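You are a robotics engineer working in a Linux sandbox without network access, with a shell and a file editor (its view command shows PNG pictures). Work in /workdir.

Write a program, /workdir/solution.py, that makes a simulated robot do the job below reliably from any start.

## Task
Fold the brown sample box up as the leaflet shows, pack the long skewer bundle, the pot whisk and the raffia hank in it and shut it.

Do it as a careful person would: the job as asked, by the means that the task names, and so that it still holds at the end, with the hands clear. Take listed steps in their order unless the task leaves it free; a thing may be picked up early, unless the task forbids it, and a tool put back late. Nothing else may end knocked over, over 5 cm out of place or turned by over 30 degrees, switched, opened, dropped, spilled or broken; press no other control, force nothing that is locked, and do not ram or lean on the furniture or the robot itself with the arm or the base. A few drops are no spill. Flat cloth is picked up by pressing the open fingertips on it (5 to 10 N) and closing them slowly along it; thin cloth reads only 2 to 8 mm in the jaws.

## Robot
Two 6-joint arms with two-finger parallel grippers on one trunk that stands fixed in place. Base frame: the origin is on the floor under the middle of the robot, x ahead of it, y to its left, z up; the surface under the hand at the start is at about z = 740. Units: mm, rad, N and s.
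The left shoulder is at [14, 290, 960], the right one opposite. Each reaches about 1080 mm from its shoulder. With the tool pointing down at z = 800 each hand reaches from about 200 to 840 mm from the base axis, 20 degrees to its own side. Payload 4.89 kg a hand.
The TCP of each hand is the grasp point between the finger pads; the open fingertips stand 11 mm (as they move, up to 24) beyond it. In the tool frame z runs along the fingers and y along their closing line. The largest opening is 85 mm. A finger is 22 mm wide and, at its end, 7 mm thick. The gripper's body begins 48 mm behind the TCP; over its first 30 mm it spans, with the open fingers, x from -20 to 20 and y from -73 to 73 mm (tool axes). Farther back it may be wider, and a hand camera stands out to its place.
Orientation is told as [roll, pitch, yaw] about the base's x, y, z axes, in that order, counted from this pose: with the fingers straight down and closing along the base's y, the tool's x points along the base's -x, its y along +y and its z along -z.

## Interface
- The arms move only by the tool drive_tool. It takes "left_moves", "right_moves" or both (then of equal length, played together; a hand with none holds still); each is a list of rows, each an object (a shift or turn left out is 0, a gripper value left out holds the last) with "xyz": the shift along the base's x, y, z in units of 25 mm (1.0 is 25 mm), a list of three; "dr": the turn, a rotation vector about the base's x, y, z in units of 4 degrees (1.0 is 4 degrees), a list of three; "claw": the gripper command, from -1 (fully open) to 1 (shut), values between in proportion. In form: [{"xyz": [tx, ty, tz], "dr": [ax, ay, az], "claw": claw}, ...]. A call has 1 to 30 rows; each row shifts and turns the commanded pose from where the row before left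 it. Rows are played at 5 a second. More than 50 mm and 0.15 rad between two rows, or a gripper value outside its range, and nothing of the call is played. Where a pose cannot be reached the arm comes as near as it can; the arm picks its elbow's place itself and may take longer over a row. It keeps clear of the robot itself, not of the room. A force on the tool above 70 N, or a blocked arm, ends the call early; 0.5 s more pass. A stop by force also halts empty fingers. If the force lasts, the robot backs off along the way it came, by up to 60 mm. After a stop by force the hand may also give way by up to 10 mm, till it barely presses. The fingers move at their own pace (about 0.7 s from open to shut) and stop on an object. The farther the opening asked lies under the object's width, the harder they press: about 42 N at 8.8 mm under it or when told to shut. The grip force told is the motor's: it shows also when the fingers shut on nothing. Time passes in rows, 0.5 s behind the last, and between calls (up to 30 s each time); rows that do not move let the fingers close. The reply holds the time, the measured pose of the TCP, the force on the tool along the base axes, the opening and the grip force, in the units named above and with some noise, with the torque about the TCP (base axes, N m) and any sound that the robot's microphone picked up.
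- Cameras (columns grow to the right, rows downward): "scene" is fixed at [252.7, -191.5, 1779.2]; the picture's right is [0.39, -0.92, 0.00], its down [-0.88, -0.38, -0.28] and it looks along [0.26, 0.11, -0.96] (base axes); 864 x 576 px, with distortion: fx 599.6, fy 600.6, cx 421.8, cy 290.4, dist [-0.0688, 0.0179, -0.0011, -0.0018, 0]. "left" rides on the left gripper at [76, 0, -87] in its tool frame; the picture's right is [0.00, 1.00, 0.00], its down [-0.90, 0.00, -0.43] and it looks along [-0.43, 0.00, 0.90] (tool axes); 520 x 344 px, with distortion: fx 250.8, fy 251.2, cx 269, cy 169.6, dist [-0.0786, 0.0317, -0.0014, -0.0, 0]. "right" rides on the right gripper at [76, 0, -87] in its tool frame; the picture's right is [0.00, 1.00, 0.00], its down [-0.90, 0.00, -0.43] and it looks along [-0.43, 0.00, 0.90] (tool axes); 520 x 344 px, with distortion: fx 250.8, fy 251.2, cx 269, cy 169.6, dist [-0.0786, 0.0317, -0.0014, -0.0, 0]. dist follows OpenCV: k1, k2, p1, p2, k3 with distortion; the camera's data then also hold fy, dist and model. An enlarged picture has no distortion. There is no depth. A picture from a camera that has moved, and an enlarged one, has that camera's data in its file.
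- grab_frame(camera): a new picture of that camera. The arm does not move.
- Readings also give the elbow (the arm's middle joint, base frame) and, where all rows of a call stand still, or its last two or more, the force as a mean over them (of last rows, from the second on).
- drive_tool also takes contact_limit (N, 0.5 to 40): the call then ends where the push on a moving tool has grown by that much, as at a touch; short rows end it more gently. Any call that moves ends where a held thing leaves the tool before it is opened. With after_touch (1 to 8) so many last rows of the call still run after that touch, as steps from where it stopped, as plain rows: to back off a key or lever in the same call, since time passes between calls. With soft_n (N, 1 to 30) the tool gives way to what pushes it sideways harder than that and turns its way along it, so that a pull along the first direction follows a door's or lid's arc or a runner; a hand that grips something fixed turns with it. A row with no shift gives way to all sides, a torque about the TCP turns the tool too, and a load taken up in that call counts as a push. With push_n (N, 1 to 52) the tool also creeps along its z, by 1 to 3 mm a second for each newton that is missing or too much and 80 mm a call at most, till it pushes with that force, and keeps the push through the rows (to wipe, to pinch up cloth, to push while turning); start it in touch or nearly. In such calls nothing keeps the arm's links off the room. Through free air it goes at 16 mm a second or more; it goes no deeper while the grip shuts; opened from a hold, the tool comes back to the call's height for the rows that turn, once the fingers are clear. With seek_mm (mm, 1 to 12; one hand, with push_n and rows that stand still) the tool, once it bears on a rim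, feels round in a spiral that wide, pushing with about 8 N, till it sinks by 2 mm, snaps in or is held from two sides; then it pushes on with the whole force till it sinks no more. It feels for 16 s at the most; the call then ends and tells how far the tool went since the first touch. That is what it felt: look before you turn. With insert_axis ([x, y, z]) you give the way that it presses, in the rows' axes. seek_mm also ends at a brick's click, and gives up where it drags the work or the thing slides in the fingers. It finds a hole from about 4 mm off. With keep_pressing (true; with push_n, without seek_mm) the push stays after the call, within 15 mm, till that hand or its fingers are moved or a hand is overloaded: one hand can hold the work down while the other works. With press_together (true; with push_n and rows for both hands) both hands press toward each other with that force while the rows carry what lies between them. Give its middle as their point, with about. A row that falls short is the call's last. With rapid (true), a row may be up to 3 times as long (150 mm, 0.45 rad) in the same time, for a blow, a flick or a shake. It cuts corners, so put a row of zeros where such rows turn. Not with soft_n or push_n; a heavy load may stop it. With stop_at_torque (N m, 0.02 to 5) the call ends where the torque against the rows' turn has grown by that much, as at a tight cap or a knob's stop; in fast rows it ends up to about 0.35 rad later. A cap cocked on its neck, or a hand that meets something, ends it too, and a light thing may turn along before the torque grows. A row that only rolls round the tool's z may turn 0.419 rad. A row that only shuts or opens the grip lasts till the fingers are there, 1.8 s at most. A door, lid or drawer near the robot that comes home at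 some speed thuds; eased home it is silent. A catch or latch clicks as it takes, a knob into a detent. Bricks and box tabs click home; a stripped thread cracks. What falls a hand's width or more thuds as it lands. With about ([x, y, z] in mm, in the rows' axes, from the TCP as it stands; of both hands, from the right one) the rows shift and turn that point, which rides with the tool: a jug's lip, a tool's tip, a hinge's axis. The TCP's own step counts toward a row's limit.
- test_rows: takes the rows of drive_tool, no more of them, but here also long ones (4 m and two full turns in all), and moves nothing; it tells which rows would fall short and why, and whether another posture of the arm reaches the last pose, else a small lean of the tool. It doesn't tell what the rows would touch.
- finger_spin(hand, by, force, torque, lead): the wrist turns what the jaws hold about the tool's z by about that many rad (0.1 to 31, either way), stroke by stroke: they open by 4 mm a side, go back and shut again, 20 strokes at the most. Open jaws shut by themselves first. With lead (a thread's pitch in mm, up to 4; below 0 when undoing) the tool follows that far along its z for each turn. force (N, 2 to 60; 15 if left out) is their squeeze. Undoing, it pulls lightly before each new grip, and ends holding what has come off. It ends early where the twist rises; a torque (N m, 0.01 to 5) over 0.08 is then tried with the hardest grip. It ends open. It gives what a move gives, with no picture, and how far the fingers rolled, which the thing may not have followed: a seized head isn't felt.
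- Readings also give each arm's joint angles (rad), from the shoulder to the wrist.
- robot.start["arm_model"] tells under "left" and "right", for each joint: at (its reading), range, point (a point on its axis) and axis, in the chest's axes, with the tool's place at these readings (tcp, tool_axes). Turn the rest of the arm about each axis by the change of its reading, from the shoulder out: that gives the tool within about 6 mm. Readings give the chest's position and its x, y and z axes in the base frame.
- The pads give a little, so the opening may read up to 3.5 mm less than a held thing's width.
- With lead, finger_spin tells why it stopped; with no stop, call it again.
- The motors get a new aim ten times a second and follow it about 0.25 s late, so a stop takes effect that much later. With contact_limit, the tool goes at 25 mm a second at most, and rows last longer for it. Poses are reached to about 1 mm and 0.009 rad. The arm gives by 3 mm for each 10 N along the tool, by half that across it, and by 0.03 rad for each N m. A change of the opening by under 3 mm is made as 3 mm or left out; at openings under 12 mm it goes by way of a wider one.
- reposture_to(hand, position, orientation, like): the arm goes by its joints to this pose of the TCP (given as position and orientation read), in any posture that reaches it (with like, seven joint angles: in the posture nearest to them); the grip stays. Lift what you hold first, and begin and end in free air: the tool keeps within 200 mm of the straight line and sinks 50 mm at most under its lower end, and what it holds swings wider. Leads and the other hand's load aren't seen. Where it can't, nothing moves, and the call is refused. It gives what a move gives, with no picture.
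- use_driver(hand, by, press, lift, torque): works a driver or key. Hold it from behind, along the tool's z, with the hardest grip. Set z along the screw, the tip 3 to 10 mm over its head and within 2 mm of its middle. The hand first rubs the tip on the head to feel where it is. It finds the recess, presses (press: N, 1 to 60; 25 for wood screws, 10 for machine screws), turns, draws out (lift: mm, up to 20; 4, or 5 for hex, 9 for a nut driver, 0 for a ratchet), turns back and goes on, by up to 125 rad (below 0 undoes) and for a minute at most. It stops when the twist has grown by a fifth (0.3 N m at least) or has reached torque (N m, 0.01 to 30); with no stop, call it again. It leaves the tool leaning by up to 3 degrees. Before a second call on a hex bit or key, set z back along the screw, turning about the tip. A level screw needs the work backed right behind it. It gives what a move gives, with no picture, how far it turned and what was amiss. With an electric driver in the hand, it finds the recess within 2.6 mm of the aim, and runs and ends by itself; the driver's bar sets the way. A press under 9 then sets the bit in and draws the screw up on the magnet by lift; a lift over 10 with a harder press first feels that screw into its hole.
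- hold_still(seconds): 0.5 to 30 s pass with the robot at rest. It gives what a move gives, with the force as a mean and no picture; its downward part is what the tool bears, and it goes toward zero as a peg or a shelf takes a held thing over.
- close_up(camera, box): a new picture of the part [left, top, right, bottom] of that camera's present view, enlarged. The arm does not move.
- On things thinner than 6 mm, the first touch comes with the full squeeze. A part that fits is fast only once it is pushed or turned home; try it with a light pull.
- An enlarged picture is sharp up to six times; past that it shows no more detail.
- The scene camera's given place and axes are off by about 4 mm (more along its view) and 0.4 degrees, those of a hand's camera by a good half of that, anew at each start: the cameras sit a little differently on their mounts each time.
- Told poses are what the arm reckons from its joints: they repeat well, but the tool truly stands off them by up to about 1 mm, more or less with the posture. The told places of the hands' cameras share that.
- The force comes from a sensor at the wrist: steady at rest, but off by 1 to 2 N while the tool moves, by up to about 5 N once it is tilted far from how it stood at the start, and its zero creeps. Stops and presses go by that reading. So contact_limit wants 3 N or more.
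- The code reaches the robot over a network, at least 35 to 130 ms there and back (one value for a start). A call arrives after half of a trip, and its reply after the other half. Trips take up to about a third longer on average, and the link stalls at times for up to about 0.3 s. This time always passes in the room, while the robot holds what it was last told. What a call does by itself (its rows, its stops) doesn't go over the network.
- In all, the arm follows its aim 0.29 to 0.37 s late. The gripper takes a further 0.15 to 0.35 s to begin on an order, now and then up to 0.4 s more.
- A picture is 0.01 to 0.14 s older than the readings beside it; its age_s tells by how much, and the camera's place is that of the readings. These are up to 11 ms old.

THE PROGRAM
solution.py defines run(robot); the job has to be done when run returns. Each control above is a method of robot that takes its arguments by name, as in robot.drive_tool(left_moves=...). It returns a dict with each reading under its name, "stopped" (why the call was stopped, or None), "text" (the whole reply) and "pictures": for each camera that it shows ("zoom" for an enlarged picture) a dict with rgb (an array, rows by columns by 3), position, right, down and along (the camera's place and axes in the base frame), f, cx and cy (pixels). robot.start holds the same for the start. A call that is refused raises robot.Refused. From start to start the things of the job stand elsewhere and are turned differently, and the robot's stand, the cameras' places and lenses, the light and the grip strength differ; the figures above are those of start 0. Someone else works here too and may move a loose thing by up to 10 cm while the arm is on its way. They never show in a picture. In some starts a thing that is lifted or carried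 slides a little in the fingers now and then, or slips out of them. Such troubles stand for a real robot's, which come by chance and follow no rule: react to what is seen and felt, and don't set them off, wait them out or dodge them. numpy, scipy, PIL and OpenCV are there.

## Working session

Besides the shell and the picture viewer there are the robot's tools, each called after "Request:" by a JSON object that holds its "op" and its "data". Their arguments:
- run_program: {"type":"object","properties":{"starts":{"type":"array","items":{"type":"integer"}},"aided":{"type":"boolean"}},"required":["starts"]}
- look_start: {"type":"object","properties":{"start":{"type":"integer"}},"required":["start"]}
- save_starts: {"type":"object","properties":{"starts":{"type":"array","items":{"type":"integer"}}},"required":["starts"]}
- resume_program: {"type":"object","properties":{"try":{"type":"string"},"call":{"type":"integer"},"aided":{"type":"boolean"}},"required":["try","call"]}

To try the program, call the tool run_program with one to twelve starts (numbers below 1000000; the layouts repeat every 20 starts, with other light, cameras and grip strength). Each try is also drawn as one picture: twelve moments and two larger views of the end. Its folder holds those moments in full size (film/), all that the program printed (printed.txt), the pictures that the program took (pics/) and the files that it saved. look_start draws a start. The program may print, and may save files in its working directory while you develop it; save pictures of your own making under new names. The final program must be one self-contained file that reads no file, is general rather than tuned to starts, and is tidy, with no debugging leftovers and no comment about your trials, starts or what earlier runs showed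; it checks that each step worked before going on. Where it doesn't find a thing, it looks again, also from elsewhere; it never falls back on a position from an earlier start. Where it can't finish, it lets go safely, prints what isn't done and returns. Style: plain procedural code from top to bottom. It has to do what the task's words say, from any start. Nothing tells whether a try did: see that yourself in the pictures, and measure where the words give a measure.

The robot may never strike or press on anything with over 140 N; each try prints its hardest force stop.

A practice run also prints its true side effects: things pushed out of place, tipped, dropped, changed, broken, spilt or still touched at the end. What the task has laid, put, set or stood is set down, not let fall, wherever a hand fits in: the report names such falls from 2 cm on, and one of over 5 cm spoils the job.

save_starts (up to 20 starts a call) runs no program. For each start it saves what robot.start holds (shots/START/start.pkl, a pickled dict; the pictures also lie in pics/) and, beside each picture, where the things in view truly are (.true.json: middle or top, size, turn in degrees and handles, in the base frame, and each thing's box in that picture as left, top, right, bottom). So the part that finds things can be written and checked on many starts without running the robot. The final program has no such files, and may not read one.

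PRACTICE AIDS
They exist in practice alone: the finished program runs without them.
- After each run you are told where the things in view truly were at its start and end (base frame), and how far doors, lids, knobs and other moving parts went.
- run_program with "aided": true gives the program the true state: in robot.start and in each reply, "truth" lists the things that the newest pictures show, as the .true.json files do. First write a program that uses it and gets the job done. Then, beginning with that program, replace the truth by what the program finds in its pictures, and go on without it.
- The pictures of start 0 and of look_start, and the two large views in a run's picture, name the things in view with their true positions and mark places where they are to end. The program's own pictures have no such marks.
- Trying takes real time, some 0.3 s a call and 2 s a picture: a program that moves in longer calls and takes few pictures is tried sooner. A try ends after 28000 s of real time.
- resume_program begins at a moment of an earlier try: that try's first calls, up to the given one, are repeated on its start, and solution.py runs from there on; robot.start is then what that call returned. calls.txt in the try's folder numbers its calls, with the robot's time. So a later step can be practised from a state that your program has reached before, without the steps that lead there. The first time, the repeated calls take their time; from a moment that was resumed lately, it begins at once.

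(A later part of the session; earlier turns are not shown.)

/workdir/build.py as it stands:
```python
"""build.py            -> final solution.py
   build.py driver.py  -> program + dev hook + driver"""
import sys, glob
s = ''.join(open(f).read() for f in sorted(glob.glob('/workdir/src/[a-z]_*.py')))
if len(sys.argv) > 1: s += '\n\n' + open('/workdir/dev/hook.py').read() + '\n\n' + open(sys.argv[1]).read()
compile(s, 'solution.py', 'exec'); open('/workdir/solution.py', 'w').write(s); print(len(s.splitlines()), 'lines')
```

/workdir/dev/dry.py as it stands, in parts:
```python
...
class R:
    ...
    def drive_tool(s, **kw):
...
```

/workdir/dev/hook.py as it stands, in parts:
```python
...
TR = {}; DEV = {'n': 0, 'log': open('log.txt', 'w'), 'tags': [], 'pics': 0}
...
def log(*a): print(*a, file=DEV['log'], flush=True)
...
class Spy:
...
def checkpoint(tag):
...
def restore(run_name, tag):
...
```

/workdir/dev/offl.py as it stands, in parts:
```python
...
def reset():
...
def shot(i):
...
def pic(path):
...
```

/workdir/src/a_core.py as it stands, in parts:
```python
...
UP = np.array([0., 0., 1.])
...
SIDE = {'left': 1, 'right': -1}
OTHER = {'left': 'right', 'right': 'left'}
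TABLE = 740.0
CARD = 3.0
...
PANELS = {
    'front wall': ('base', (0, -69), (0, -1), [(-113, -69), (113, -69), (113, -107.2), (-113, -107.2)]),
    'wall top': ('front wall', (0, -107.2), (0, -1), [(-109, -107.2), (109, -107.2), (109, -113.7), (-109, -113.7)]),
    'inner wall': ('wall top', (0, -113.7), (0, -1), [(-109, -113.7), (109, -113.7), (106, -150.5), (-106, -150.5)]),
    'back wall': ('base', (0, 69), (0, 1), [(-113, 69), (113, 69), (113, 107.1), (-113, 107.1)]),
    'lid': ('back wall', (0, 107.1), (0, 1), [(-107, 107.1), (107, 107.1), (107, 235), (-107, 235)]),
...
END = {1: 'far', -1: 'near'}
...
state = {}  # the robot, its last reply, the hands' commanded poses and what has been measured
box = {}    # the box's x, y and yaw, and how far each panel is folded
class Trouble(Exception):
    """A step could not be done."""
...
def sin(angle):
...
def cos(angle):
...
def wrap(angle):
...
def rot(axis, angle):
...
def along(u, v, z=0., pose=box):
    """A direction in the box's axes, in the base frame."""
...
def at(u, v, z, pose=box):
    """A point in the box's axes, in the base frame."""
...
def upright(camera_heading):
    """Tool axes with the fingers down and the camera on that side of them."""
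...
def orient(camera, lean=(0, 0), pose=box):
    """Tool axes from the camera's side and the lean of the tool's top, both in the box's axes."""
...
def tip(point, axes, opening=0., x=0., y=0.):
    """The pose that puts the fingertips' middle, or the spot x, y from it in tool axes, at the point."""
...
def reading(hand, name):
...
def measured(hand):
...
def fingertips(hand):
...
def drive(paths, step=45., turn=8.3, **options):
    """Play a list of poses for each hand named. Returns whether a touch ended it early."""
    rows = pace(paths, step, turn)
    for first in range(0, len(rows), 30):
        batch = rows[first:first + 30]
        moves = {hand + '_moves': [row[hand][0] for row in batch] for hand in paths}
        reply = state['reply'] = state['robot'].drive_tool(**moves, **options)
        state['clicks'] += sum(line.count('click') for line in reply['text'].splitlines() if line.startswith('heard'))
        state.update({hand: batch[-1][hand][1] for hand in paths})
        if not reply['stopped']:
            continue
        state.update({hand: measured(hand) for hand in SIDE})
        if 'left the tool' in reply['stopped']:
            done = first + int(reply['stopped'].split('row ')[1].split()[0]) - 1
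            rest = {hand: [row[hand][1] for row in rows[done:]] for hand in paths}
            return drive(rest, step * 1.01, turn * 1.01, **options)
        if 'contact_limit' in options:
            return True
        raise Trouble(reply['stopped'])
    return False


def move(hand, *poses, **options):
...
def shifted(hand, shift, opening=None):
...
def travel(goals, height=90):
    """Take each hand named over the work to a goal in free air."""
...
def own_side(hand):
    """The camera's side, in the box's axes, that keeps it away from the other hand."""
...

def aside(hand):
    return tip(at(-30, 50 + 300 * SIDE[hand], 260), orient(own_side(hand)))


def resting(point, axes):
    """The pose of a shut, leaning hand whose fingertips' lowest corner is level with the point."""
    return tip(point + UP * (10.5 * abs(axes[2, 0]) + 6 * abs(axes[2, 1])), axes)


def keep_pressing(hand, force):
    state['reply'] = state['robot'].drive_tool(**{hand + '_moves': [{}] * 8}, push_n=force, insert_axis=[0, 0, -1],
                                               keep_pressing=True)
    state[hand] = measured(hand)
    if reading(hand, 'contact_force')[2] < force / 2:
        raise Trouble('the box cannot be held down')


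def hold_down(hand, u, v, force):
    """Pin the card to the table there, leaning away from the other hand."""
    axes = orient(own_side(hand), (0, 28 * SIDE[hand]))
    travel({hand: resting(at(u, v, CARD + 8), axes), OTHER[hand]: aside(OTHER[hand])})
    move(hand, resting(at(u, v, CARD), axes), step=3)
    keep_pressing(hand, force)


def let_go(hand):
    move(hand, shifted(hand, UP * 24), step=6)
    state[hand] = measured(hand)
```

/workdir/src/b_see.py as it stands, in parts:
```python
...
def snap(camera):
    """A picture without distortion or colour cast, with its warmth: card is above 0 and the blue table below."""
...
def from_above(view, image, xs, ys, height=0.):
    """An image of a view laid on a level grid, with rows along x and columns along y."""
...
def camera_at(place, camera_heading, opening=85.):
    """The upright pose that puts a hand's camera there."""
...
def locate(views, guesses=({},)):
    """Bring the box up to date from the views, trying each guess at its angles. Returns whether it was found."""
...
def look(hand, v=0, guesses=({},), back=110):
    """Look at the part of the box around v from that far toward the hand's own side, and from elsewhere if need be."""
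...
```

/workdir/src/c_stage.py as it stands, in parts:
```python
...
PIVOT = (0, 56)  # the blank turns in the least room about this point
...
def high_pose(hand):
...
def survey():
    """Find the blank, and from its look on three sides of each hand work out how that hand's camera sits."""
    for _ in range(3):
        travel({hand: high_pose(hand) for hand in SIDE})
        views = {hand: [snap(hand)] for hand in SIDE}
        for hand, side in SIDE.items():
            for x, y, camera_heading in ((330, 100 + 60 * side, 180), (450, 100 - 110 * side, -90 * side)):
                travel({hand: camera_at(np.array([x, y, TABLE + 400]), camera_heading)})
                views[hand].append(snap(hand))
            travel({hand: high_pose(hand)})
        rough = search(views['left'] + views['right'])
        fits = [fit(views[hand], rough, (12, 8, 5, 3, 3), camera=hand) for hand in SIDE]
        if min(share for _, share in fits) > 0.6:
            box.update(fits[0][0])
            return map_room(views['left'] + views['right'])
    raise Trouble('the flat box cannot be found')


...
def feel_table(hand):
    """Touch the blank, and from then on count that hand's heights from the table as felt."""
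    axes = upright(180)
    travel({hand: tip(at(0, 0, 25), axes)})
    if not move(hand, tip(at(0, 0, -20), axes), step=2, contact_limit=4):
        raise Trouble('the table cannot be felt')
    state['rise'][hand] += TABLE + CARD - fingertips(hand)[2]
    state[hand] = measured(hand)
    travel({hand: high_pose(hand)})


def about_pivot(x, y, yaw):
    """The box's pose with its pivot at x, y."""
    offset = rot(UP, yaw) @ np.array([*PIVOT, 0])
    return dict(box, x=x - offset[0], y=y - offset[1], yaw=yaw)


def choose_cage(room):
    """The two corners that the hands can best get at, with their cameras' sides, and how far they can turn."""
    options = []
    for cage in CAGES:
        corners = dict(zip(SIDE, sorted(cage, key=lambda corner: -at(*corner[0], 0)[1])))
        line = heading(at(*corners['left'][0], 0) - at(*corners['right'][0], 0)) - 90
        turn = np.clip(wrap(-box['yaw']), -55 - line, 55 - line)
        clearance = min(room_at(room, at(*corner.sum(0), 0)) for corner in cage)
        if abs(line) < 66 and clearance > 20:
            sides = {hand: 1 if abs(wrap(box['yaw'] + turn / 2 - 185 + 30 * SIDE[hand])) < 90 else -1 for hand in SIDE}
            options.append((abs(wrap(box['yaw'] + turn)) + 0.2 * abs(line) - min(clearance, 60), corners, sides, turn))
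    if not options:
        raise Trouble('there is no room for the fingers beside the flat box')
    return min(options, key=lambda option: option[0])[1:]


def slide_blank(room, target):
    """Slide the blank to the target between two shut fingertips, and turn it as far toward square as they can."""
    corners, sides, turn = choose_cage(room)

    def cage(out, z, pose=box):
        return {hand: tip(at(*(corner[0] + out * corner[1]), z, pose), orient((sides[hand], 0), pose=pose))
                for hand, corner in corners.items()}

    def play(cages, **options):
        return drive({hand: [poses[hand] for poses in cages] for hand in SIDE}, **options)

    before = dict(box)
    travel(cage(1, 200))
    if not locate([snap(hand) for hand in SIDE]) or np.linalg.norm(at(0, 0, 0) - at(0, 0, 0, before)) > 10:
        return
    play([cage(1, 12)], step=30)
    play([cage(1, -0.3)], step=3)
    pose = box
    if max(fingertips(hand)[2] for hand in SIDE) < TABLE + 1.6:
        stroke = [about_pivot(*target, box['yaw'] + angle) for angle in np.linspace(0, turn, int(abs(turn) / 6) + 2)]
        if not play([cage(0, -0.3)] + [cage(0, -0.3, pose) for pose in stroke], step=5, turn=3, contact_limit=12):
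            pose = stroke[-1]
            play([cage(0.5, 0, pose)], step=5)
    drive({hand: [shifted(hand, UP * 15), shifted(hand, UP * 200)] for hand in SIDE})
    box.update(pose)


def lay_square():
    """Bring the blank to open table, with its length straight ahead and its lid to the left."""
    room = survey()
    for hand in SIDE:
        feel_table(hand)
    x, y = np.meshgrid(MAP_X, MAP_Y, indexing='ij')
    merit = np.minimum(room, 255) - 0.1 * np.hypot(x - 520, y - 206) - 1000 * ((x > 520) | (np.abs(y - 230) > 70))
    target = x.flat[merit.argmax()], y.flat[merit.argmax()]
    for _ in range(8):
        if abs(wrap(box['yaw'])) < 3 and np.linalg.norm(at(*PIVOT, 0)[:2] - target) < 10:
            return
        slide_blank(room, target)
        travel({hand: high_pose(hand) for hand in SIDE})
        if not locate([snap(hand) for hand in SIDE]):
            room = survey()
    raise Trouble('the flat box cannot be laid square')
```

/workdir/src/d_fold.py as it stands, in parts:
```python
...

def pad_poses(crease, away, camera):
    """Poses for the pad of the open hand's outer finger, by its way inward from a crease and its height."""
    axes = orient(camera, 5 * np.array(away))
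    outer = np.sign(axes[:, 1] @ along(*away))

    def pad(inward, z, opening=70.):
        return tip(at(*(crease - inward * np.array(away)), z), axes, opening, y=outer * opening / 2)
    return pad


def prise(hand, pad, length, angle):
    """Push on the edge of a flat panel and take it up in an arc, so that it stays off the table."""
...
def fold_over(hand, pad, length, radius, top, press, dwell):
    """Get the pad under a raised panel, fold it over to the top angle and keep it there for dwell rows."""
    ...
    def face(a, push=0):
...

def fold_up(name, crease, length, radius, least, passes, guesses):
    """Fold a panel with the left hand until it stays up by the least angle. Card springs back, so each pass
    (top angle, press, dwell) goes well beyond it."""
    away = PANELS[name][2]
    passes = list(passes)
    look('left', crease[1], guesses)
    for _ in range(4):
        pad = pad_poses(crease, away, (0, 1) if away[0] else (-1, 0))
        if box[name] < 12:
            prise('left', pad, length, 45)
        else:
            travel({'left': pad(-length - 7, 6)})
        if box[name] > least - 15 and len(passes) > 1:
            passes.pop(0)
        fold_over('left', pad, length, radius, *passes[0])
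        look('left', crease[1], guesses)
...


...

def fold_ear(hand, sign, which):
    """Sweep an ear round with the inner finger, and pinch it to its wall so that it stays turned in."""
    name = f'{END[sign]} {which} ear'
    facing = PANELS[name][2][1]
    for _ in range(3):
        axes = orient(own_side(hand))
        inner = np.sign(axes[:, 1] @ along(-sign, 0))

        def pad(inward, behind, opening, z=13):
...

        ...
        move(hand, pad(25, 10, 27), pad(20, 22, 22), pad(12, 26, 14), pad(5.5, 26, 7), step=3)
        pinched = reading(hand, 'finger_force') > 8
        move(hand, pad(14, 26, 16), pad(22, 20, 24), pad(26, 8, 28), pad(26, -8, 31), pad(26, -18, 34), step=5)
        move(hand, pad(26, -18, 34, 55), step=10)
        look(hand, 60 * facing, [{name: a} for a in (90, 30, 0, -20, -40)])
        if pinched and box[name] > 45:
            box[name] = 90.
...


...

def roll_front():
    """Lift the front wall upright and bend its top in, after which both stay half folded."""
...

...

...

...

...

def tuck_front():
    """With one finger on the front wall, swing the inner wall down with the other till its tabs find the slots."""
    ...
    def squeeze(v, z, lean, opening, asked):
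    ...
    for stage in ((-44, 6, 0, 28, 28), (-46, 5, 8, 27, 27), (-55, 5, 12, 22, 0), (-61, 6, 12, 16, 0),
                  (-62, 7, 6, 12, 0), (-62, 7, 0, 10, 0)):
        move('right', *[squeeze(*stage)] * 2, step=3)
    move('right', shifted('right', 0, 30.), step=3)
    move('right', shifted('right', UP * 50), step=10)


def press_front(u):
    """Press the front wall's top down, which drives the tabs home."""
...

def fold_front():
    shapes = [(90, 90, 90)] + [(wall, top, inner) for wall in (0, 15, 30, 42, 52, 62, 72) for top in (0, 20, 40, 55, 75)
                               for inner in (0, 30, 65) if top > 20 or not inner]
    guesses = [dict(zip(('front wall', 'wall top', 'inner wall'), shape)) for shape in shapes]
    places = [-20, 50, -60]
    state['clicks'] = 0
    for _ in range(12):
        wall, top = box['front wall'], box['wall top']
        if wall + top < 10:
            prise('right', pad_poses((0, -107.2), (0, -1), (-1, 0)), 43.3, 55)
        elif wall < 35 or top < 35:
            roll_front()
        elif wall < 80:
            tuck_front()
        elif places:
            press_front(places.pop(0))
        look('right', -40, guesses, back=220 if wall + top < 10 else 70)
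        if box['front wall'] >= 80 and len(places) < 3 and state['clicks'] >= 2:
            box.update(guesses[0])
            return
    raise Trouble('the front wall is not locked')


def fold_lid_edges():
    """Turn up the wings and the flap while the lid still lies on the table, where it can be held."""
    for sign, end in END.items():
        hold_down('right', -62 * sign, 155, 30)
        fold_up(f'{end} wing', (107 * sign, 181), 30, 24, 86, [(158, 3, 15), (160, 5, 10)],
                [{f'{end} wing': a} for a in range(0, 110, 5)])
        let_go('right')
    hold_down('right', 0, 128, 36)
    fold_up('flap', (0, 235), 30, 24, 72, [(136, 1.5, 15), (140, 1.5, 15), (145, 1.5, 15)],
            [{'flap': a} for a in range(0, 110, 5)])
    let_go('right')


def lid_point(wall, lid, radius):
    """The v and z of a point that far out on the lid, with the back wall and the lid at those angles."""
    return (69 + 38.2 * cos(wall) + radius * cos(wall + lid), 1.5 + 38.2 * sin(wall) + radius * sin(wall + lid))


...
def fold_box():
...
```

View /workdir/v/m.png

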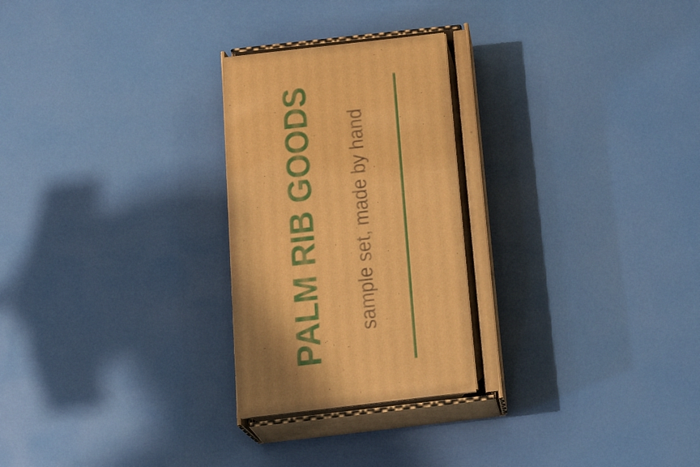

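```bash
cd /workdir && cp -r src /workdir/src_046 && python3 - <<'EOF'
def sub(path, old, new):
    s = open(path).read(); assert s.count(old) == 1, (path, s.count(old), old[:70]); open(path, 'w').write(s.replace(old, new))
def cut(path, first, last, new):
    s = open(path).read(); i = s.index(first); j = s.index(last, i) if last else len(s); open(path, 'w').write(s[:i] + new + s[j:])
A, B, C, D = 'src/a_core.py', 'src/b_see.py', 'src/c_stage.py', 'src/d_fold.py'
sub(A, '''        if not reply['stopped']:
            continue
''', '''        state.update({hand: measured(hand) for hand in paths if f'{hand} hand out of reach' in reply['text']})
        if not reply['stopped']:
            continue
''')
cut(A, 'def aside(hand)', None, '''def aside(hand):
    """A pose clear of the work, from which the hand's camera sees the box."""
    return tip(at(-10, 50 + 270 * SIDE[hand], 280), orient(own_side(hand)), 85.)


def height_of(hand):
    return fingertips(hand)[2] - TABLE
''')
open(B, 'a').write('''

def hover(hand, pose):
    """Take a hand to a pose that depends on where the box is, and follow up if the other hand sees it elsewhere."""
    for _ in range(3):
        goal = pose()
        travel({hand: goal, OTHER[hand]: aside(OTHER[hand])})
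        locate([snap(OTHER[hand])])
        if np.linalg.norm(pose()[0] - goal[0]) < 10:
            return
    raise Trouble('the box does not lie still')
''')
sub(C, '''        stroke = [about_pivot(*target, box['yaw'] + angle) for angle in np.linspace(0, turn, int(abs(turn) / 6) + 2)]
        if not play([cage(0, -0.3)] + [cage(0, -0.3, pose) for pose in stroke], step=5, turn=3, contact_limit=12):
            pose = stroke[-1]
            play([cage(0.5, 0, pose)], step=5)
    drive({hand: [shifted(hand, UP * 15), shifted(hand, UP * 200)] for hand in SIDE})
    box.update(pose)
''', '''        stroke = [berth(spot, box['yaw'] + angle) for angle in np.linspace(0, turn, int(abs(turn) / 6) + 2)]
        play([cage(0, -0.3)] + [cage(0, -0.3, pose) for pose in stroke] + [cage(0.5, 0, stroke[-1])], step=5, turn=3)
        box.update(stroke[-1])
    drive({hand: [shifted(hand, UP * 15), shifted(hand, UP * 200)] for hand in SIDE})
''')
sub(C, '''    pose = box
    if max(fingertips(hand)[2] for hand in SIDE) < TABLE + 1.6:
''', '''    if max(height_of(hand) for hand in SIDE) < 1.6:
''')
cut(C, 'def about_pivot', 'def choose_cage', '''def berth(spot, yaw):
    """The blank's pose with its pivot on the spot; when nearly square, no nearer than the arms can work."""
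    offset = rot(UP, yaw) @ np.array([*PIVOT, 0])
    x = np.interp(abs(wrap(yaw)), (10, 35), (max(spot[0], 470), spot[0]))
    return dict(box, x=x - offset[0], y=spot[1] - offset[1], yaw=yaw)


''')
sub(C, '''def slide_blank(room, target):
    """Slide the blank to the target between''', '''def slide_blank(room, spot):
    """Slide the blank to the spot between''')
cut(C, "    target = x.flat", "        travel({hand: high_pose(hand) for hand in SIDE})\n        if not locate", '''    spot = x.flat[merit.argmax()], y.flat[merit.argmax()]
    for _ in range(8):
        if abs(wrap(box['yaw'])) < 3 and np.linalg.norm(at(*PIVOT, 0) - at(*PIVOT, 0, berth(spot, 0))) < 10:
            return
        slide_blank(room, spot)
''')
sub(C, "    state['rise'][hand] += TABLE + CARD - fingertips(hand)[2]", "    state['rise'][hand] += CARD - height_of(hand)")
sub(D, '''def pad_poses(crease''', '''def resting(point, axes):
    """The pose of a shut, leaning hand whose fingertips' lowest corner is level with the point."""
    return tip(point + UP * (10.5 * abs(axes[2, 0]) + 6 * abs(axes[2, 1])), axes)


def keep_pressing(hand, force):
    state['reply'] = state['robot'].drive_tool(**{hand + '_moves': [{}] * 8}, push_n=force, insert_axis=[0, 0, -1],
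                                               keep_pressing=True)
    state[hand] = measured(hand)
    if reading(hand, 'contact_force')[2] < force / 2:
        raise Trouble('the box cannot be held down')


def hold_down(hand, u, v, force):
    """Pin the card to the table there, leaning away from the other hand."""
    def pose(z=50):
        return resting(at(u, v, z), orient(own_side(hand), (0, 28 * SIDE[hand])))

    hover(hand, pose)
    move(hand, pose(CARD), step=5, contact_limit=8)
    if height_of(hand) > 14:
        raise Trouble('something is in the way of the holding hand')
    keep_pressing(hand, force)


def let_go(hand):
    move(hand, shifted(hand, UP * 30), step=6)
    state[hand] = measured(hand)


def pad_poses(crease''')
cut(D, 'def fold_up(', 'def fold_ear(', '''def fold_up(hand, name, crease, length, least, passes, guesses, back=110):
    """Fold a panel until it stays up by the least angle. Card springs back, so each pass (top angle, press, dwell)
    goes well beyond it."""
    away = PANELS[name][2]
    passes = list(passes)
    look(hand, crease[1], guesses, back)
    for _ in range(4):
        if box[name] >= least:
            break
        pad = pad_poses(crease, away, own_side(hand) if away[0] else (-1, 0))
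        if box[name] < 12:
            prise(hand, pad, length, 45)
        else:
            travel({hand: pad(-length - 7, 6)})
        if box[name] > least - 15 and len(passes) > 1:
            passes.pop(0)
        fold_over(hand, pad, length, 0.79 * length, *passes[0])
        look(hand, crease[1], guesses, back)
    if box[name] < least:
        raise Trouble(f'the {name} does not stay up')
    let_go(OTHER[hand])


def fold_side(sign):
    end = END[sign]
    guesses = [{f'{end} side': a, f'{end} front ear': ears, f'{end} back ear': ears}
               for a in range(0, 110, 5) for ears in (0, -20, -40) if a > 60 or not ears]
    hold_down('right', -45 * sign, -8, 36)
    fold_up('left', f'{end} side', (111.5 * sign, 0), 38.3, 84, [(162, 12, 12), (162, 12, 3)], guesses)


''')
sub(D, '''    facing = PANELS[name][2][1]
    for _ in range(3):
''', '''    facing = PANELS[name][2][1]
    for _ in range(3):
        if box[name] > 45:
            break
''')
sub(D, "        pinched = reading(hand, 'finger_force') > 8\n", "")
cut(D, "        if pinched and box[name] > 45:", "def roll_front", '''    if box[name] < 45:
        raise Trouble(f'the {name} does not stay in')
    box[name] = 90.


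def fold_ears(hand, which):
    hold_down(OTHER[hand], 0, 18 - 36 * SIDE[hand], 25)
    look(hand)
    for sign in END:
        fold_ear(hand, sign, which)
    let_go(OTHER[hand])


''')
sub(D, '''                  (-62, 7, 6, 12, 0), (-62, 7, 0, 10, 0)):
        move('right', *[squeeze(*stage)] * 2, step=3)
    move('right', shifted('right', 0, 30.), step=3)
    move('right', shifted('right', UP * 50), step=10)
''', '''                  (-62, 8, 6, 12, 0), (-62, 9, 0, 10, 0), (-62, -7, 0, 10, 0)):
        move('right', *[squeeze(*stage)] * 2, step=3)
    move('right', *[shifted('right', 0, 30.)] * 3)
    move('right', shifted('right', UP * 65), step=10)
''')
cut(D, 'def fold_front():', None, '''def fold_front():
    names = 'front wall', 'wall top', 'inner wall'
    guesses = [dict(zip(names, (wall, top, inner))) for wall in (90, 52, 0, 15, 30, 42, 62, 72)
               for top in (56, 0, 20, 40) for inner in (0, 30, 65) if top > 20 or not inner]
    places = [-20, 50, -60]
    hold_down('left', 0, 54, 36)
    look('right', -40, guesses, 220)
    for _ in range(12):
        wall, top = box['front wall'], box['wall top'] + box['inner wall']
        if wall + top < 10:
            prise('right', pad_poses((0, -107.2), (0, -1), (-1, 0)), 43.3, 55)
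        elif wall < 35 or top < 38:
            roll_front()
        elif wall < 78:
            state['clicks'] = 0
            tuck_front()
        elif places:
            press_front(places.pop(0))
        look('right', -40, guesses, 220 if wall + top < 10 else 20)
        if box['front wall'] >= 78:
            box.update(dict.fromkeys(names, 90.))
            look('right', -40, back=20)
            if len(places) < 3 and state['clicks'] >= 2:
                return let_go('left')
    raise Trouble('the front wall is not locked')


def fold_wing(hand, sign):
    """Turn up a wing while the lid still lies on the table, where it can be held."""
    name = f'{END[sign]} wing'
    hold_down(OTHER[hand], -62 * sign, 175 - 20 * SIDE[hand], 30)
    fold_up(hand, name, (107 * sign, 181), 30, 86, [(157, 3, 15), (160, 5, 10)], [{name: a} for a in range(0, 110, 5)])


def fold_flap():
    """Leave the flap short of square, so that its spring later holds the lid shut."""
    hold_down('right', 0, 128, 36)
    fold_up('left', 'flap', (0, 235), 30, 70, [(137, 1.5, 15), (140, 1.5, 15), (145, 1.5, 15)],
            [{'flap': a} for a in range(0, 110, 5)], -90)


def lid_point(wall, lid, radius):
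    """The v and z of a point that far out on the lid, with the back wall and the lid at those angles."""
    return (69 + 38.2 * cos(wall) + radius * cos(wall + lid), 1.5 + 38.2 * sin(wall) + radius * sin(wall + lid))


def behind_lid(wall, lid, radius, push=0.):
    """The pose that lays the left hand's shut fingertips against the lid's outer face."""
    axes = orient((0, 1), (0, np.interp(wall + lid, (60, 120, 155), (45, 26, 18))))
    outward = along(0, sin(wall + lid), -cos(wall + lid))
    return tip(at(0, *lid_point(wall, lid, radius)) + outward * (1.5 - push), axes,
               x=-10.5 * np.clip(8 * outward @ axes[:, 0], -1, 1))


def lift_by_flap():
    """Lift the lid by its flap, after which the back wall keeps it far enough up for a finger to get under it."""
    def grip(wall, beyond, opening):
        v, z = lid_point(wall, 0, 128)
        slope = wall + min(box['flap'], 80)
        axes = orient((-1, 0), (0, 90 - slope + wall / 8))
        return tip(at(0, v + beyond * cos(slope), z + beyond * sin(slope)), axes, opening)

    travel({'left': grip(0, 45, 30.)})
    move('left', grip(0, 12, 30.), *[grip(0, 12, 0.)] * 6, step=8)
    if reading('left', 'opening') > 1.5:
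        move('left', *[grip(a, 12, 0.) for a in (10, 20, 30, 40, 50, 58, 58, 58, 58, 40, 28)], step=15)
        move('left', grip(28, 12, 30.), grip(28, 14, 30.), grip(28, 50, 30.), step=8)
    else:
        move('left', grip(0, 12, 30.), grip(0, 45, 30.), step=8)


def push_back_wall_up():
    """Come behind the lid and push it on until the back wall stands upright."""
    wall, lid = min(box['back wall'], 70), max(box['back wall'] + box['lid'] - min(box['back wall'], 70), 0)
    walls = np.linspace(wall + 5, 90, 6)
    clear = max(wall - 10, 7)
    travel({'left': behind_lid(clear, lid, 165)}, 215)
    move('left', behind_lid(clear, lid, 113), *[behind_lid(a, lid, np.interp(a, (45, 90), (113, 62)), 1) for a in walls],
         step=10)


def raise_back():
    guesses = [{'back wall': a, 'lid': 0} for a in range(0, 70, 4)]
    hold_down('right', 0, -18, 25)
    look('left', 150, guesses)
    for _ in range(5):
        if box['back wall'] > 30:
            return let_go('right')
        if box['back wall'] < 10:
            lift_by_flap()
        else:
            push_back_wall_up()
            move('left', *[behind_lid(a, 0, radius) for a, radius in ((76, 78), (60, 95), (45, 113), (28, 113), (28, 165))],
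                 step=12)
        travel({'left': shifted('left', UP * 130)})
        look('left', 150, guesses)
    raise Trouble('the back wall does not come up')
''')
EOF
cat > src/e_pack.py <<'EOF'


# ---------------------------------------------------------------- packing

# For each of the goods: its width where it is gripped, its lane in the box (v), and its coloured stretches
# (from, to, width) along its length. The first colour tells it from everything else.
GOODS = {
    'skewer bundle': (23, -35, {'red': [(-55, -43, 22), (-6, 6, 22), (43, 55, 22)], 'straw': [(-80, 80, 23)]}),
    'pot whisk': (22, 0.5, {'blue': [(-73, -35, 18)], 'straw': [(-35, 20, 19), (20, 73, 28)],
                            'streaky': [(-35, 20, 19), (20, 73, 28)]}),
    'raffia hank': (28, 37.5, {'yellow': [(-70, -17, 28), (17, 70, 28)]}),
}
CARRY = 54  # the fingertips' height at which the goods just clear the walls


def colours(view):
    """How much each pixel of a view looks like each of the goods' colours, from 0 to 1."""
    def ramp(values, low, high):
        return np.clip((values - low) / (high - low), 0, 1)

    red, green, blue = cv2.split(cv2.GaussianBlur(view['rgb'], (0, 0), 0.7))
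    total = red + green + blue + 20
    rosy, golden = (red - green) / total, (green - blue) / total
    grain = cv2.GaussianBlur(np.abs(total / cv2.medianBlur(total, 5) - 1), (0, 0), 2)
    straw = ramp(golden, 0.02, 0.05) * ramp(np.abs(rosy - golden + 0.01), 0.07, 0.03)
    return {'red': ramp(rosy - golden, 0.15, 0.23), 'yellow': ramp(golden - rosy, 0.06, 0.12),
            'blue': ramp(-golden, 0.1, 0.14), 'straw': straw, 'streaky': straw * ramp(grain, 0.01, 0.03)}


def stencil(stretches, angle, cell):
    """Weights that count a colour for the stretches, turned by the angle, and against the strip around them."""
    grid = np.arange(-(90 // cell), 90 // cell + 1) * cell
    x, y = np.meshgrid(grid, grid, indexing='ij')
    length, across = x * cos(angle) + y * sin(angle), y * cos(angle) - x * sin(angle)
    beyond = np.min([np.maximum(np.abs(length - (start + end) / 2) - (end - start) / 2, np.abs(across) - width / 2)
                     for start, end, width in stretches], axis=0)
    inside = np.clip(0.5 - beyond / cell, 0, 1)
    around = np.clip(0.5 - (beyond - 8) / cell, 0, 1) - inside
    return (inside / inside.sum() - around / around.sum()).astype(np.float32)


def spot_good(view, name, place, reach, height=19.):
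    """The place and heading of one of the goods, if the view shows it within reach of the place."""
    images, pattern = colours(view), GOODS[name][2]
    angles = np.arange(0, 360, 5)
    for cell in (3, 1):
        offsets = np.arange(-((reach + 90) // cell), (reach + 90) // cell + 1) * cell
        maps = {colour: from_above(view, images[colour], place[0] + offsets, place[1] + offsets, height)
                for colour in pattern}
        found = []
        for angle in angles:
            key, *others = [np.maximum(cv2.matchTemplate(maps[colour], stencil(stretches, angle, cell), cv2.TM_CCORR), 0)
                            for colour, stretches in pattern.items()]
            _, score, _, (column, row) = cv2.minMaxLoc(key * (1 + sum(others)))
            found.append((score, key[row, column], angle, row + 90 // cell, column + 90 // cell))
        _, certainty, angle, row, column = max(found)
        place = np.array([place[0] + offsets[row], place[1] + offsets[column], TABLE])
        angles, reach = angle + np.arange(-6, 7), 8
    return (place, angle) if certainty > 0.4 else None


def in_box_axes(point):
    return rot(UP, -box['yaw']) @ (point - at(0, 0, 0))


def in_lane(name, spot):
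    u, v, _ = in_box_axes(spot[0])
    return abs(u) < 16 and abs(v - GOODS[name][1]) < 8 and abs(wrap(2 * (spot[1] - box['yaw']))) < 14


def seek_good(name):
    """Look for one of the goods from one place after another."""
    for x, y, height in ((310, -270, 480), (330, -30, 480), (450, -450, 420), (480, -150, 400), (350, -250, 330)):
        travel({'right': camera_at(np.array([x, y, TABLE + height]), 180)})
        spot = spot_good(snap('right'), name, (x + 200, y), 330)
        if spot:
            return spot
    raise Trouble(f'the {name} cannot be found')


def holding(name):
    return abs(reading('right', 'opening') - GOODS[name][0]) < 11 and reading('right', 'finger_force') > 10


def pick(name, spot):
    """Line up over one of the goods, look again and lift it. Returns whether it is in the fingers."""
    def above(z, opening):
        return tip(spot[0] + UP * z, upright(195 + wrap(2 * (spot[1] - 195)) / 2), opening)

    for _ in range(3):
        before = above(170, 85.)
        travel({'right': before})
        spot = spot_good(snap('right'), name, spot[0], 120)
        if not spot:
            return False
        if np.linalg.norm(above(170, 85.)[0] - before[0]) < 15:
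            break
    width = GOODS[name][0]
    opening = width + (8 if np.all(np.abs(in_box_axes(spot[0])[:2]) < (110, 66)) else 24)
    travel({'right': above(70, opening)})
    move('right', above(7, opening), step=5, contact_limit=8)
    grip = *above(max(7, height_of('right')), width)[:2], 0.
    move('right', *[grip] * 7)
    if not holding(name):
        move('right', *[shifted('right', 0, opening)] * 3)
    move('right', shifted('right', UP * (CARRY - 7)), step=10)
    return holding(name)


def set_down(name, place, axes):
    """Lower what is held until it rests and let it go, unless it rests on something high. Returns whether it did."""
    move('right', tip(place + UP * 2, axes), step=4, contact_limit=8)
    if holding(name) and height_of('right') > 20:
        move('right', tip(place + UP * CARRY, axes), step=10)
        return False
    move('right', *[shifted('right', UP, GOODS[name][0] + 6)] * 5)
    move('right', shifted('right', UP * 60), step=12)
    return True


def put_in(name):
    """Carry what is held to its lane, and back to where it came from if there is no room."""
    def lane(u=0.):
        return at(u, GOODS[name][1], 0)

    home, home_axes = fingertips('right') * (1, 1, 0) + UP * TABLE, state['right'][1]
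    for _ in range(2):
        locate([snap('left')])
        move('right', tip(lane() + UP * CARRY, orient((-1, 0))), step=20, turn=6)
    if not holding(name):
        return
    spot = spot_good(snap('right'), name, lane(), 45, CARRY + 11)
    place = lane(-in_box_axes(spot[0])[0] if spot else 0)
    move('right', tip(place + UP * CARRY, orient((-1, 0))), step=10)
    if not set_down(name, place, orient((-1, 0))):
        move('right', tip(home + UP * CARRY, home_axes), step=20, turn=6)
        set_down(name, home, home_axes)


def pack():
    """Lay the goods side by side in the box, in their order, until one look shows each in its lane."""
    for _ in range(12):
        hover('right', lambda: tip(at(0, 0, 190), orient((-1, 0)), 85.))
        view = snap('right')
        spots = {name: spot_good(view, name, at(0, 0, 0), 130) for name in GOODS}
        left_out = [name for name, spot in spots.items() if not (spot and in_lane(name, spot))]
        if not left_out:
            return
        name = left_out[0]
        if pick(name, spots[name] or seek_good(name)):
            put_in(name)
    raise Trouble('the goods do not all lie in the box')


# ---------------------------------------------------------------- shutting

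def guide_flap():
    """Stand the right hand on the front wall like a shoehorn: it holds the box, and the flap slides in along it."""
    def pose(z=60):
        return tip(at(0, -59, z), orient((0, -1), (0, -14)), x=-10.5)

    hover('right', pose)
    move('right', pose(44), step=3)
    keep_pressing('right', 20)


def shut_lid():
    guesses = [{'back wall': wall, 'lid': lid} for wall, lids in ((88, (92, 84, 76, 66, 55)), (65, (0, 25, 45, 65)),
                                                                   (45, (0, 15, 30, 45))) for lid in lids]
    for _ in range(4):
        if box['back wall'] + box['lid'] < 160:
            guide_flap()
            push_back_wall_up()
            move('left', *[behind_lid(90, a, 62, 1) for a in (15, 30, 45, 55, 65, 72, 78, 86) if a > box['lid']], step=5)
            move('right', shifted('right', UP * 12), shifted('right', along(0, -25, 22)), step=4)
            state['right'] = measured('right')
            travel({'right': aside('right')})
        else:
            hover('left', lambda: behind_lid(90, 60, 62))
        move('left', *[behind_lid(90, 92, 62, 4)] * 15, step=5)
        went_home = height_of('left') < 44
        move('left', shifted('left', UP * 30), step=5)
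        look('left', 0, guesses, 300)
        if went_home and box['back wall'] > 80 and box['back wall'] + box['lid'] > 173:
            return
    raise Trouble('the lid does not stay shut')
EOF
cat > src/f_run.py <<'EOF'


# ---------------------------------------------------------------- the job

STEPS = (
    ('lay the flat box square', lay_square),
    ('fold up the far side', fold_side, 1),
    ('fold up the near side', fold_side, -1),
    ('turn in the front ears', fold_ears, 'right', 'front'),
    ('fold and lock the front wall', fold_front),
    ('turn in the back ears', fold_ears, 'left', 'back'),
    ('fold the far wing', fold_wing, 'left', 1),
    ('fold the near wing', fold_wing, 'right', -1),
    ('fold the flap', fold_flap),
    ('raise the back wall', raise_back),
    ('pack the goods', pack),
    ('shut the lid', shut_lid),
)


def begin(robot):
    state.update(robot=robot, reply=robot.start, clicks=0, rise=dict.fromkeys(SIDE, 0.),
                 mount=dict.fromkeys(SIDE, np.zeros(6)), gain=dict.fromkeys(SIDE, 1.))
    box.update(dict.fromkeys(PANELS, 0.), x=0., y=0., yaw=0.)
    for hand in SIDE:
        state[hand] = (None, None, min(85., float(reading(hand, 'opening'))))
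        state[hand] = measured(hand)


def withdraw():
    """Set down and let go of whatever is held, and take both hands up out of the work."""
    for hand in SIDE:
        try:
            opening = float(reading(hand, 'opening'))
            if opening > 1.5 and reading(hand, 'finger_force') > 10:
                if opening > 12:
                    move(hand, shifted(hand, UP * (5 - height_of(hand))), step=4, contact_limit=6)
                move(hand, *[shifted(hand, 0, min(85., opening + 10))] * 5)
            move(hand, shifted(hand, UP * max(30, 230 - height_of(hand))), step=12)
        except (Trouble, state['robot'].Refused) as trouble:
            print(f'The {hand} hand was stopped on its way up: {trouble}')
        state[hand] = measured(hand)


def attempt(what, step, *arguments):
    """Do a step, and begin it afresh if it goes wrong. Returns whether it is done."""
    for _ in range(3):
        try:
            step(*arguments)
            return True
        except (Trouble, state['robot'].Refused) as trouble:
            print(f'Could not {what}: {trouble}')
            withdraw()
    return False


def run(robot):
    begin(robot)
    for index, step in enumerate(STEPS):
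        if not attempt(*step):
            print('Not done: ' + '; '.join(what for what, *_ in STEPS[index:]) + '.')
            return
    print('The box is folded, packed and shut.')
EOF
cat > /tmp/t.py <<'EOF'
exec(open('/workdir/dev/offl.py').read())
NAMES = {'skewer bundle': 'long skewer bundle', 'pot whisk': 'pot whisk', 'raffia hank': 'raffia hank'}
def test(tag, v, T, place, reach, h=19.):
    out = []
    for n, tn in NAMES.items():
        t0 = time.time(); s = spot_good(v, n, place, reach, h); t = T.get(tn)
        out.append('-' if not s else f"{s[0][0]-t['centre'][0]:.0f},{s[0][1]-t['centre'][1]:.0f},{wrap(2*(s[1]-t['yaw']))/2:.0f}" if t else f'({s[0][0]:.0f},{s[0][1]:.0f},{s[1]})')
    print(tag, out, f'{time.time()-t0:.1f}s')
for i in range(20):
    V, T = shot(i); test(i, V['scene'], T, (510, -200), 330)
reset(); P = 'runs/043_start20/pics/'
T = {'long skewer bundle': dict(centre=(497, -311), yaw=41), 'pot whisk': dict(centre=(459, -264), yaw=41), 'raffia hank': dict(centre=(419, -220), yaw=41)}
for n in (229, 243, 258): test(n, pic(P + f'{n}_right.png'), T, (459, -264), 120)
for n in (241, 256, 271): test(n, pic(P + f'{n}_right.png'), {}, (543, 143), 130)
for n in (235, 250, 265): test(n, pic(P + f'{n}_right.png'), {}, (543, 143), 45, 67 + 11)
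EOF
python3 /tmp/t.py
```

```text
0 ['0,9,0', '-3,9,0', '-1,9,0'] 0.7s
1 ['-5,16,1', '-4,17,0', '-6,16,0'] 0.7s
2 ['0,2,0', '-2,1,0', '0,1,-1'] 0.4s
3 ['1,2,1', '-1,4,0', '-1,4,0'] 0.7s
4 ['4,5,1', '3,5,1', '3,4,0'] 0.6s
5 ['-2,-5,0', '-5,-3,0', '-4,-5,0'] 0.5s
6 ['1,1,1', '1,2,0', '-1,1,0'] 0.4s
7 ['-1,3,1', '-3,13,1', '-5,9,2'] 0.4s
8 ['-9,-1,0', '-9,0,0', '-7,1,-1'] 0.6s
9 ['-13,-7,0', '-14,-8,0', '-13,-6,-1'] 0.4s
10 ['6,1,0', '6,2,0', '7,1,0'] 0.5s
11 ['-', '1,8,-1', '3,1,-1'] 0.5s
12 ['-2,0,0', '-3,3,0', '-2,2,0'] 0.6s
13 ['3,8,1', '2,7,1', '4,7,1'] 0.6s
14 ['9,3,0', '7,3,-1', '7,4,0'] 0.7s
15 ['-5,2,0', '-6,2,0', '-6,3,0'] 0.4s
16 ['0,-6,0', '-4,4,1', '2,-3,1'] 0.7s
17 ['12,-20,0', '11,-14,0', '12,-16,1'] 0.4s
18 ['-5,-12,0', '-6,-3,1', '-2,-11,-1'] 0.4s
19 ['4,1,1', '3,4,1', '4,3,2'] 0.4s
229 ['2,3,0', '-', '2,0,0'] 0.2s
243 ['-', '-', '2,2,0'] 0.2s
258 ['-', '0,0,0', '-'] 0.2s
241 ['(547,115,182)', '-', '-'] 0.2s
256 ['(547,117,182)', '-', '(545,181,182)'] 0.2s
271 ['(547,104,181)', '(543,144,181)', '(544,187,183)'] 0.4s
235 ['(549,111,185)', '-', '-'] 0.3s
250 ['-', '-', '(547,181,182)'] 0.3s
265 ['-', '(546,145,181)', '-'] 0.3s
```

```bash
cd /workdir && cat dev/dry.py; cat > dev/d_all.py <<'EOF'
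_attempt = attempt
def attempt(what, *a):
    r = _attempt(what, *a)
    if r: checkpoint(str([s[0] for s in STEPS].index(what)))
    return r
_withdraw = withdraw
def withdraw():
    log('TROUBLE', sys.exc_info()[1]); DEV['troubles'] = DEV.get('troubles', 0) + 1; _withdraw()
    if DEV['troubles'] > 2: raise SystemExit
_run = run
def run(robot):
    try: _run(Spy(robot))
    except SystemExit: pass
EOF
cat >> dev/hook.py <<'EOF'
_spot = spot_good
def spot_good(view, name, place, reach, height=19.):
    s = _spot(view, name, place, reach, height); t = TR.get('long skewer bundle' if 'skewer' in name else name); t = t if t and t['t'] == DEV['n'] else None
    if s or (t and np.abs(np.subtract(t['centre'][:2], place[:2])).max() < reach):
        log(f"  [{DEV['n']}] SPOT {name}", s and f"uv {in_box_axes(s[0])[:2].round(0)} a {wrap(s[1]-box['yaw']):.0f}", t and (f"err {s[0][0]-t['centre'][0]:.0f},{s[0][1]-t['centre'][1]:.0f},{wrap(2*(s[1]-t['yaw']))/2:.0f} z{t['centre'][2]-TABLE:.0f} tilt{t['tilt']}" if s else f"MISSED {t['centre']}"))
    return s
def resume_steps(robot, run_name, tag, first, before=None):
    begin(Spy(robot)); restore(run_name, tag); log('resumed')
    if before: before()
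    for step in STEPS[first:]:
        if not attempt(*step): return
    print('The box is folded, packed and shut.')
EOF
```

```text
"""kinematic dry run: prints hand clearances"""
import os; os.chdir('/tmp')
exec(open('/workdir/dev/offl.py').read()); exec(open('/workdir/dev/hook.py').read())
def log(*a): print(' ', where(), *a)
reset(); box.update(x=500., y=150.)
class R:
    p = {'left': high_pose('left')[:2], 'right': high_pose('right')[:2]}; t = 0
    def drive_tool(s, **kw):
        r = {'stopped': None, 'text': 'heard: click, click', 't': 0}; s.t += .6
        for h in SIDE:
            p, A = s.p[h]
            for row in kw.get(h + '_moves', []): p = p + 25 * np.array(row.get('xyz', (0, 0, 0))); A = cv2.Rodrigues(np.radians(4. * np.array(row.get('dr', (0, 0, 0)))))[0] @ A
            s.p[h] = p, A
            r.update({h + '_position': p, h + '_orientation': Rotation.from_matrix(A @ TOOL_DOWN).as_euler('xyz'), h + '_contact_force': [0, 0, 40], h + '_opening': 20, h + '_finger_force': 30})
        s.t += .2 * max(len(kw.get(h + '_moves', [])) for h in SIDE)
        return r
state['robot'] = rb = R(); state['reply'] = rb.drive_tool()
for h in SIDE: state[h] = high_pose(h)
def snap(h): return None
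seq = {}
def locate(views, guesses=({},)):
    ks = list(guesses[0])
    if ks:
        k = ks[0]; n = seq[k] = seq.get(k, -1) + 1
        if k == 'front wall': box.update(zip(ks, [(1, 21, 0), (52, 55, 0), (90, 90, 90), (90, 90, 90)][n]))
        elif k == 'back wall': box[k] = [0, 16, 40, 40, 88, 88, 88, 88, 88][n]
        elif 'ear' in k: box[k] = 90
        else: box[k] = [0, 75 if k == 'flap' else 90][n]
    return True
def where():
    f = sys._getframe(2); out = []
    while f:
        if f.f_code.co_name not in ('drive', 'move', 'pace', '<module>'): out.append(f"{f.f_code.co_name}:{f.f_lineno}")
        f = f.f_back
    return '<'.join(out[:4])
fold_box(); print('time', rb.t)
```

```bash
cd /workdir && python3 - <<'EOF'
s = open('dev/dry.py').read()
s = s.replace("[(1, 21, 0), (52, 55, 0), (90, 90, 90), (90, 90, 90)][n]", "[(0, 0, 0), (1, 21, 0), (52, 55, 0), (90, 90, 90), (90, 90, 90)][n]")
s = s.replace("elif k == 'back wall': box[k] = [0, 16, 40, 40, 88, 88, 88, 88, 88][n]", "elif k == 'back wall': box[k], box['lid'] = [(0, 0), (16, 0), (40, 0), (48, 45), (88, 80), (88, 92)][n]")
s = s.replace("fold_box(); print('time', rb.t)", '''done = set()
def spot_good(view, name, place, reach, height=19.):
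    if name in done or reach == 45: done.add(name); return at(0, GOODS[name][1], 0), 0
    return None if reach == 130 else (np.array([400, -150, 740.]), 75)
for what, step, *a in STEPS[1:]: step(*a); print(what, round(rb.t))''')
open('dev/dry.py', 'w').write(s)
EOF
python3 dev/dry.py
```

```text
fold up the far side 41
fold up the near side 53
turn in the front ears 98
fold and lock the front wall 193
turn in the back ears 239
fold the far wing 276
fold the near wing 289
fold the flap 330
raise the back wall 381
pack the goods 469
shut the lid 545
```

```bash
cd /workdir && sed -i "s/elif 'ear' in k:/elif k.endswith(' ear'):/" dev/dry.py && python3 dev/dry.py; cat > dev/d_res.py <<'EOF'
exec(open('/workdir/dev/d_all.py').read())
def run(robot):
    def before():
        state['gain'] = dict.fromkeys(SIDE, 1.); let_go('left')
    try: resume_steps(robot, '046_start36', 'fold_ears_front', 4, before)
    except SystemExit: pass
EOF
python3 build.py dev/d_res.py; grep "checkpoint" runs/046_start36/log.txt
```

```text
fold up the far side 41
fold up the near side 81
turn in the front ears 126
fold and lock the front wall 221
turn in the back ears 267
fold the far wing 304
fold the near wing 343
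fold the flap 384
raise the back wall 436
pack the goods 524
shut the lid 599
1201 lines
== checkpoint lay_square call 71 t=150.4
== checkpoint fold_sides call 103 t=239.8
== checkpoint fold_ears_front call 122 t=290.6
== checkpoint fold_front call 228 t=568.0
== checkpoint fold_ears_back call 248 t=624.4
```

Request:
{"op": "resume_program", "data": {"try": "046_start36", "call": 122, "aided": true}}

```text
start 36: the program ran to its end; ended at 823 s after 216 calls; force stops 1, the hardest at 70 N; side effects: none; picture: runs/048_start36/film.png
truly, at the start (base frame, mm): brown sample box middle [438.0, 25.0, 741.0], turned -3.0 degrees; long skewer bundle middle [416.0, -248.0, 755.0], turned -106.0 degrees; brown sample box inside top [438.0, 27.0, 743.0], turned -3.0 degrees; pot whisk middle [473.0, -265.0, 753.0], turned -106.0 degrees; raffia hank middle [531.0, -280.0, 753.0], turned -106.0 degrees; brown sample box right side middle [569.0, 19.0, 741.0], turned to 0.0 degrees (shut 90.0, open 0.0); brown sample box right back ear middle [572.0, 106.0, 741.0], turned to 0.0 degrees (shut 90.0, open 0.0); brown sample box right front ear middle [564.0, -70.0, 741.0], turned to 0.0 degrees (shut 90.0, open 0.0); leaflet middle [789.0, 65.0, 873.0], turned -84.0 degrees; brown sample box back wall middle [442.0, 113.0, 741.0], turned to -0.0 degrees (shut 90.0, open 0.0); brown sample box front wall middle [434.0, -63.0, 741.0], turned to -0.0 degrees (shut 90.0, open 0.0); brown sample box right lid wing middle [567.0, 193.0, 741.0], turned to 0.0 degrees (shut 90.0, open 0.0); brown sample box wall top middle [433.0, -85.0, 741.0], turned to -0.0 degrees (shut 90.0, open 0.0); goods tray middle [473.0, -264.0, 746.0], turned -106.0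 degrees; brown sample box inner wall middle [432.0, -107.0, 741.0], turned to 0.0 degrees (shut 90.0, open 0.0); brown sample box lid middle [446.0, 196.0, 741.0], turned to 0.0 degrees (shut 90.0, open 0.0)
truly, at the end (base frame, mm): brown sample box inside top [443.0, 117.0, 743.0], turned -1.0 degrees; brown sample box wall top middle [442.0, 49.0, 779.0], turned to 93.5 degrees (shut 90.0, open 0.0); brown sample box lid flap middle [442.0, 57.0, 768.0], turned to 86.7 degrees (shut 90.0, open 0.0); brown sample box front wall middle [442.0, 46.0, 761.0], turned to 89.2 degrees (shut 90.0, open 0.0); brown sample box inner wall middle [442.0, 53.0, 761.0], turned to 85.5 degrees (shut 90.0, open 0.0); brown sample box back wall middle [445.0, 185.0, 761.0], turned to 86.5 degrees (shut 90.0, open 0.0); brown sample box lid middle [444.0, 122.0, 781.0], turned to 92.2 degrees (shut 90.0, open 0.0); goods tray middle [473.0, -264.0, 746.0], turned -106.0 degrees; brown sample box left lid wing middle [336.0, 122.0, 767.0], turned to 87.2 degrees (shut 90.0, open 0.0); brown sample box left side middle [332.0, 117.0, 761.0], turned to 90.2 degrees (shut 90.0, open 0.0); brown sample box right side middle [555.0, 113.0, 761.0], turned to 90.7 degrees (shut 90.0, open 0.0); pink t-shirt middle [767.0, 401.0, 772.0], its own corners (two of the hem, then the upper outer ends) [[846.0, 406.0, 741.0], [774.0, 397.0, 741.0], [718.0, 499.0, 741.0], [822.0, 324.0, 741.0]], the middle of its top edge [683.0, 423.0, 745.0], 21% lying open; leaflet middle [789.0, 65.0, 873.0], turned -84.0 degrees
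truly, parts that move: brown sample box right side turns from 90 (shut) to 0 (open) degrees: 0 at the start, 0 to 160.7 on the way, 90.7 at the end; brown sample box right back ear turns from 90 (shut) to 0 (open) degrees: 0 at the start, -78.9 to 172 on the way, 89.3 at the end; brown sample box right front ear turns from 90 (shut) to 0 (open) degrees: 0 at the start, -78.9 to 172 on the way, 89.5 at the end; brown sample box back wall turns from 90 (shut) to 0 (open) degrees: -0 at the start, -0.1 to 91.8 on the way, 86.5 at the end; brown sample box front wall turns from 90 (shut) to 0 (open) degrees: -0 at the start, -0 to 90.9 on the way, 89.2 at the end; brown sample box right lid wing turns from 90 (shut) to 0 (open) degrees: 0 at the start, 0 to 157.6 on the way, 90.4 at the end; brown sample box wall top turns from 90 (shut) to 0 (open) degrees: -0 at the start, -0 to 98.4 on the way, 93.5 at the end; brown sample box inner wall turns from 90 (shut) to 0 (open) degrees: 0 at the start, 0 to 111.5 on the way, 85.5 at the end
The box is folded, packed and shut.
```

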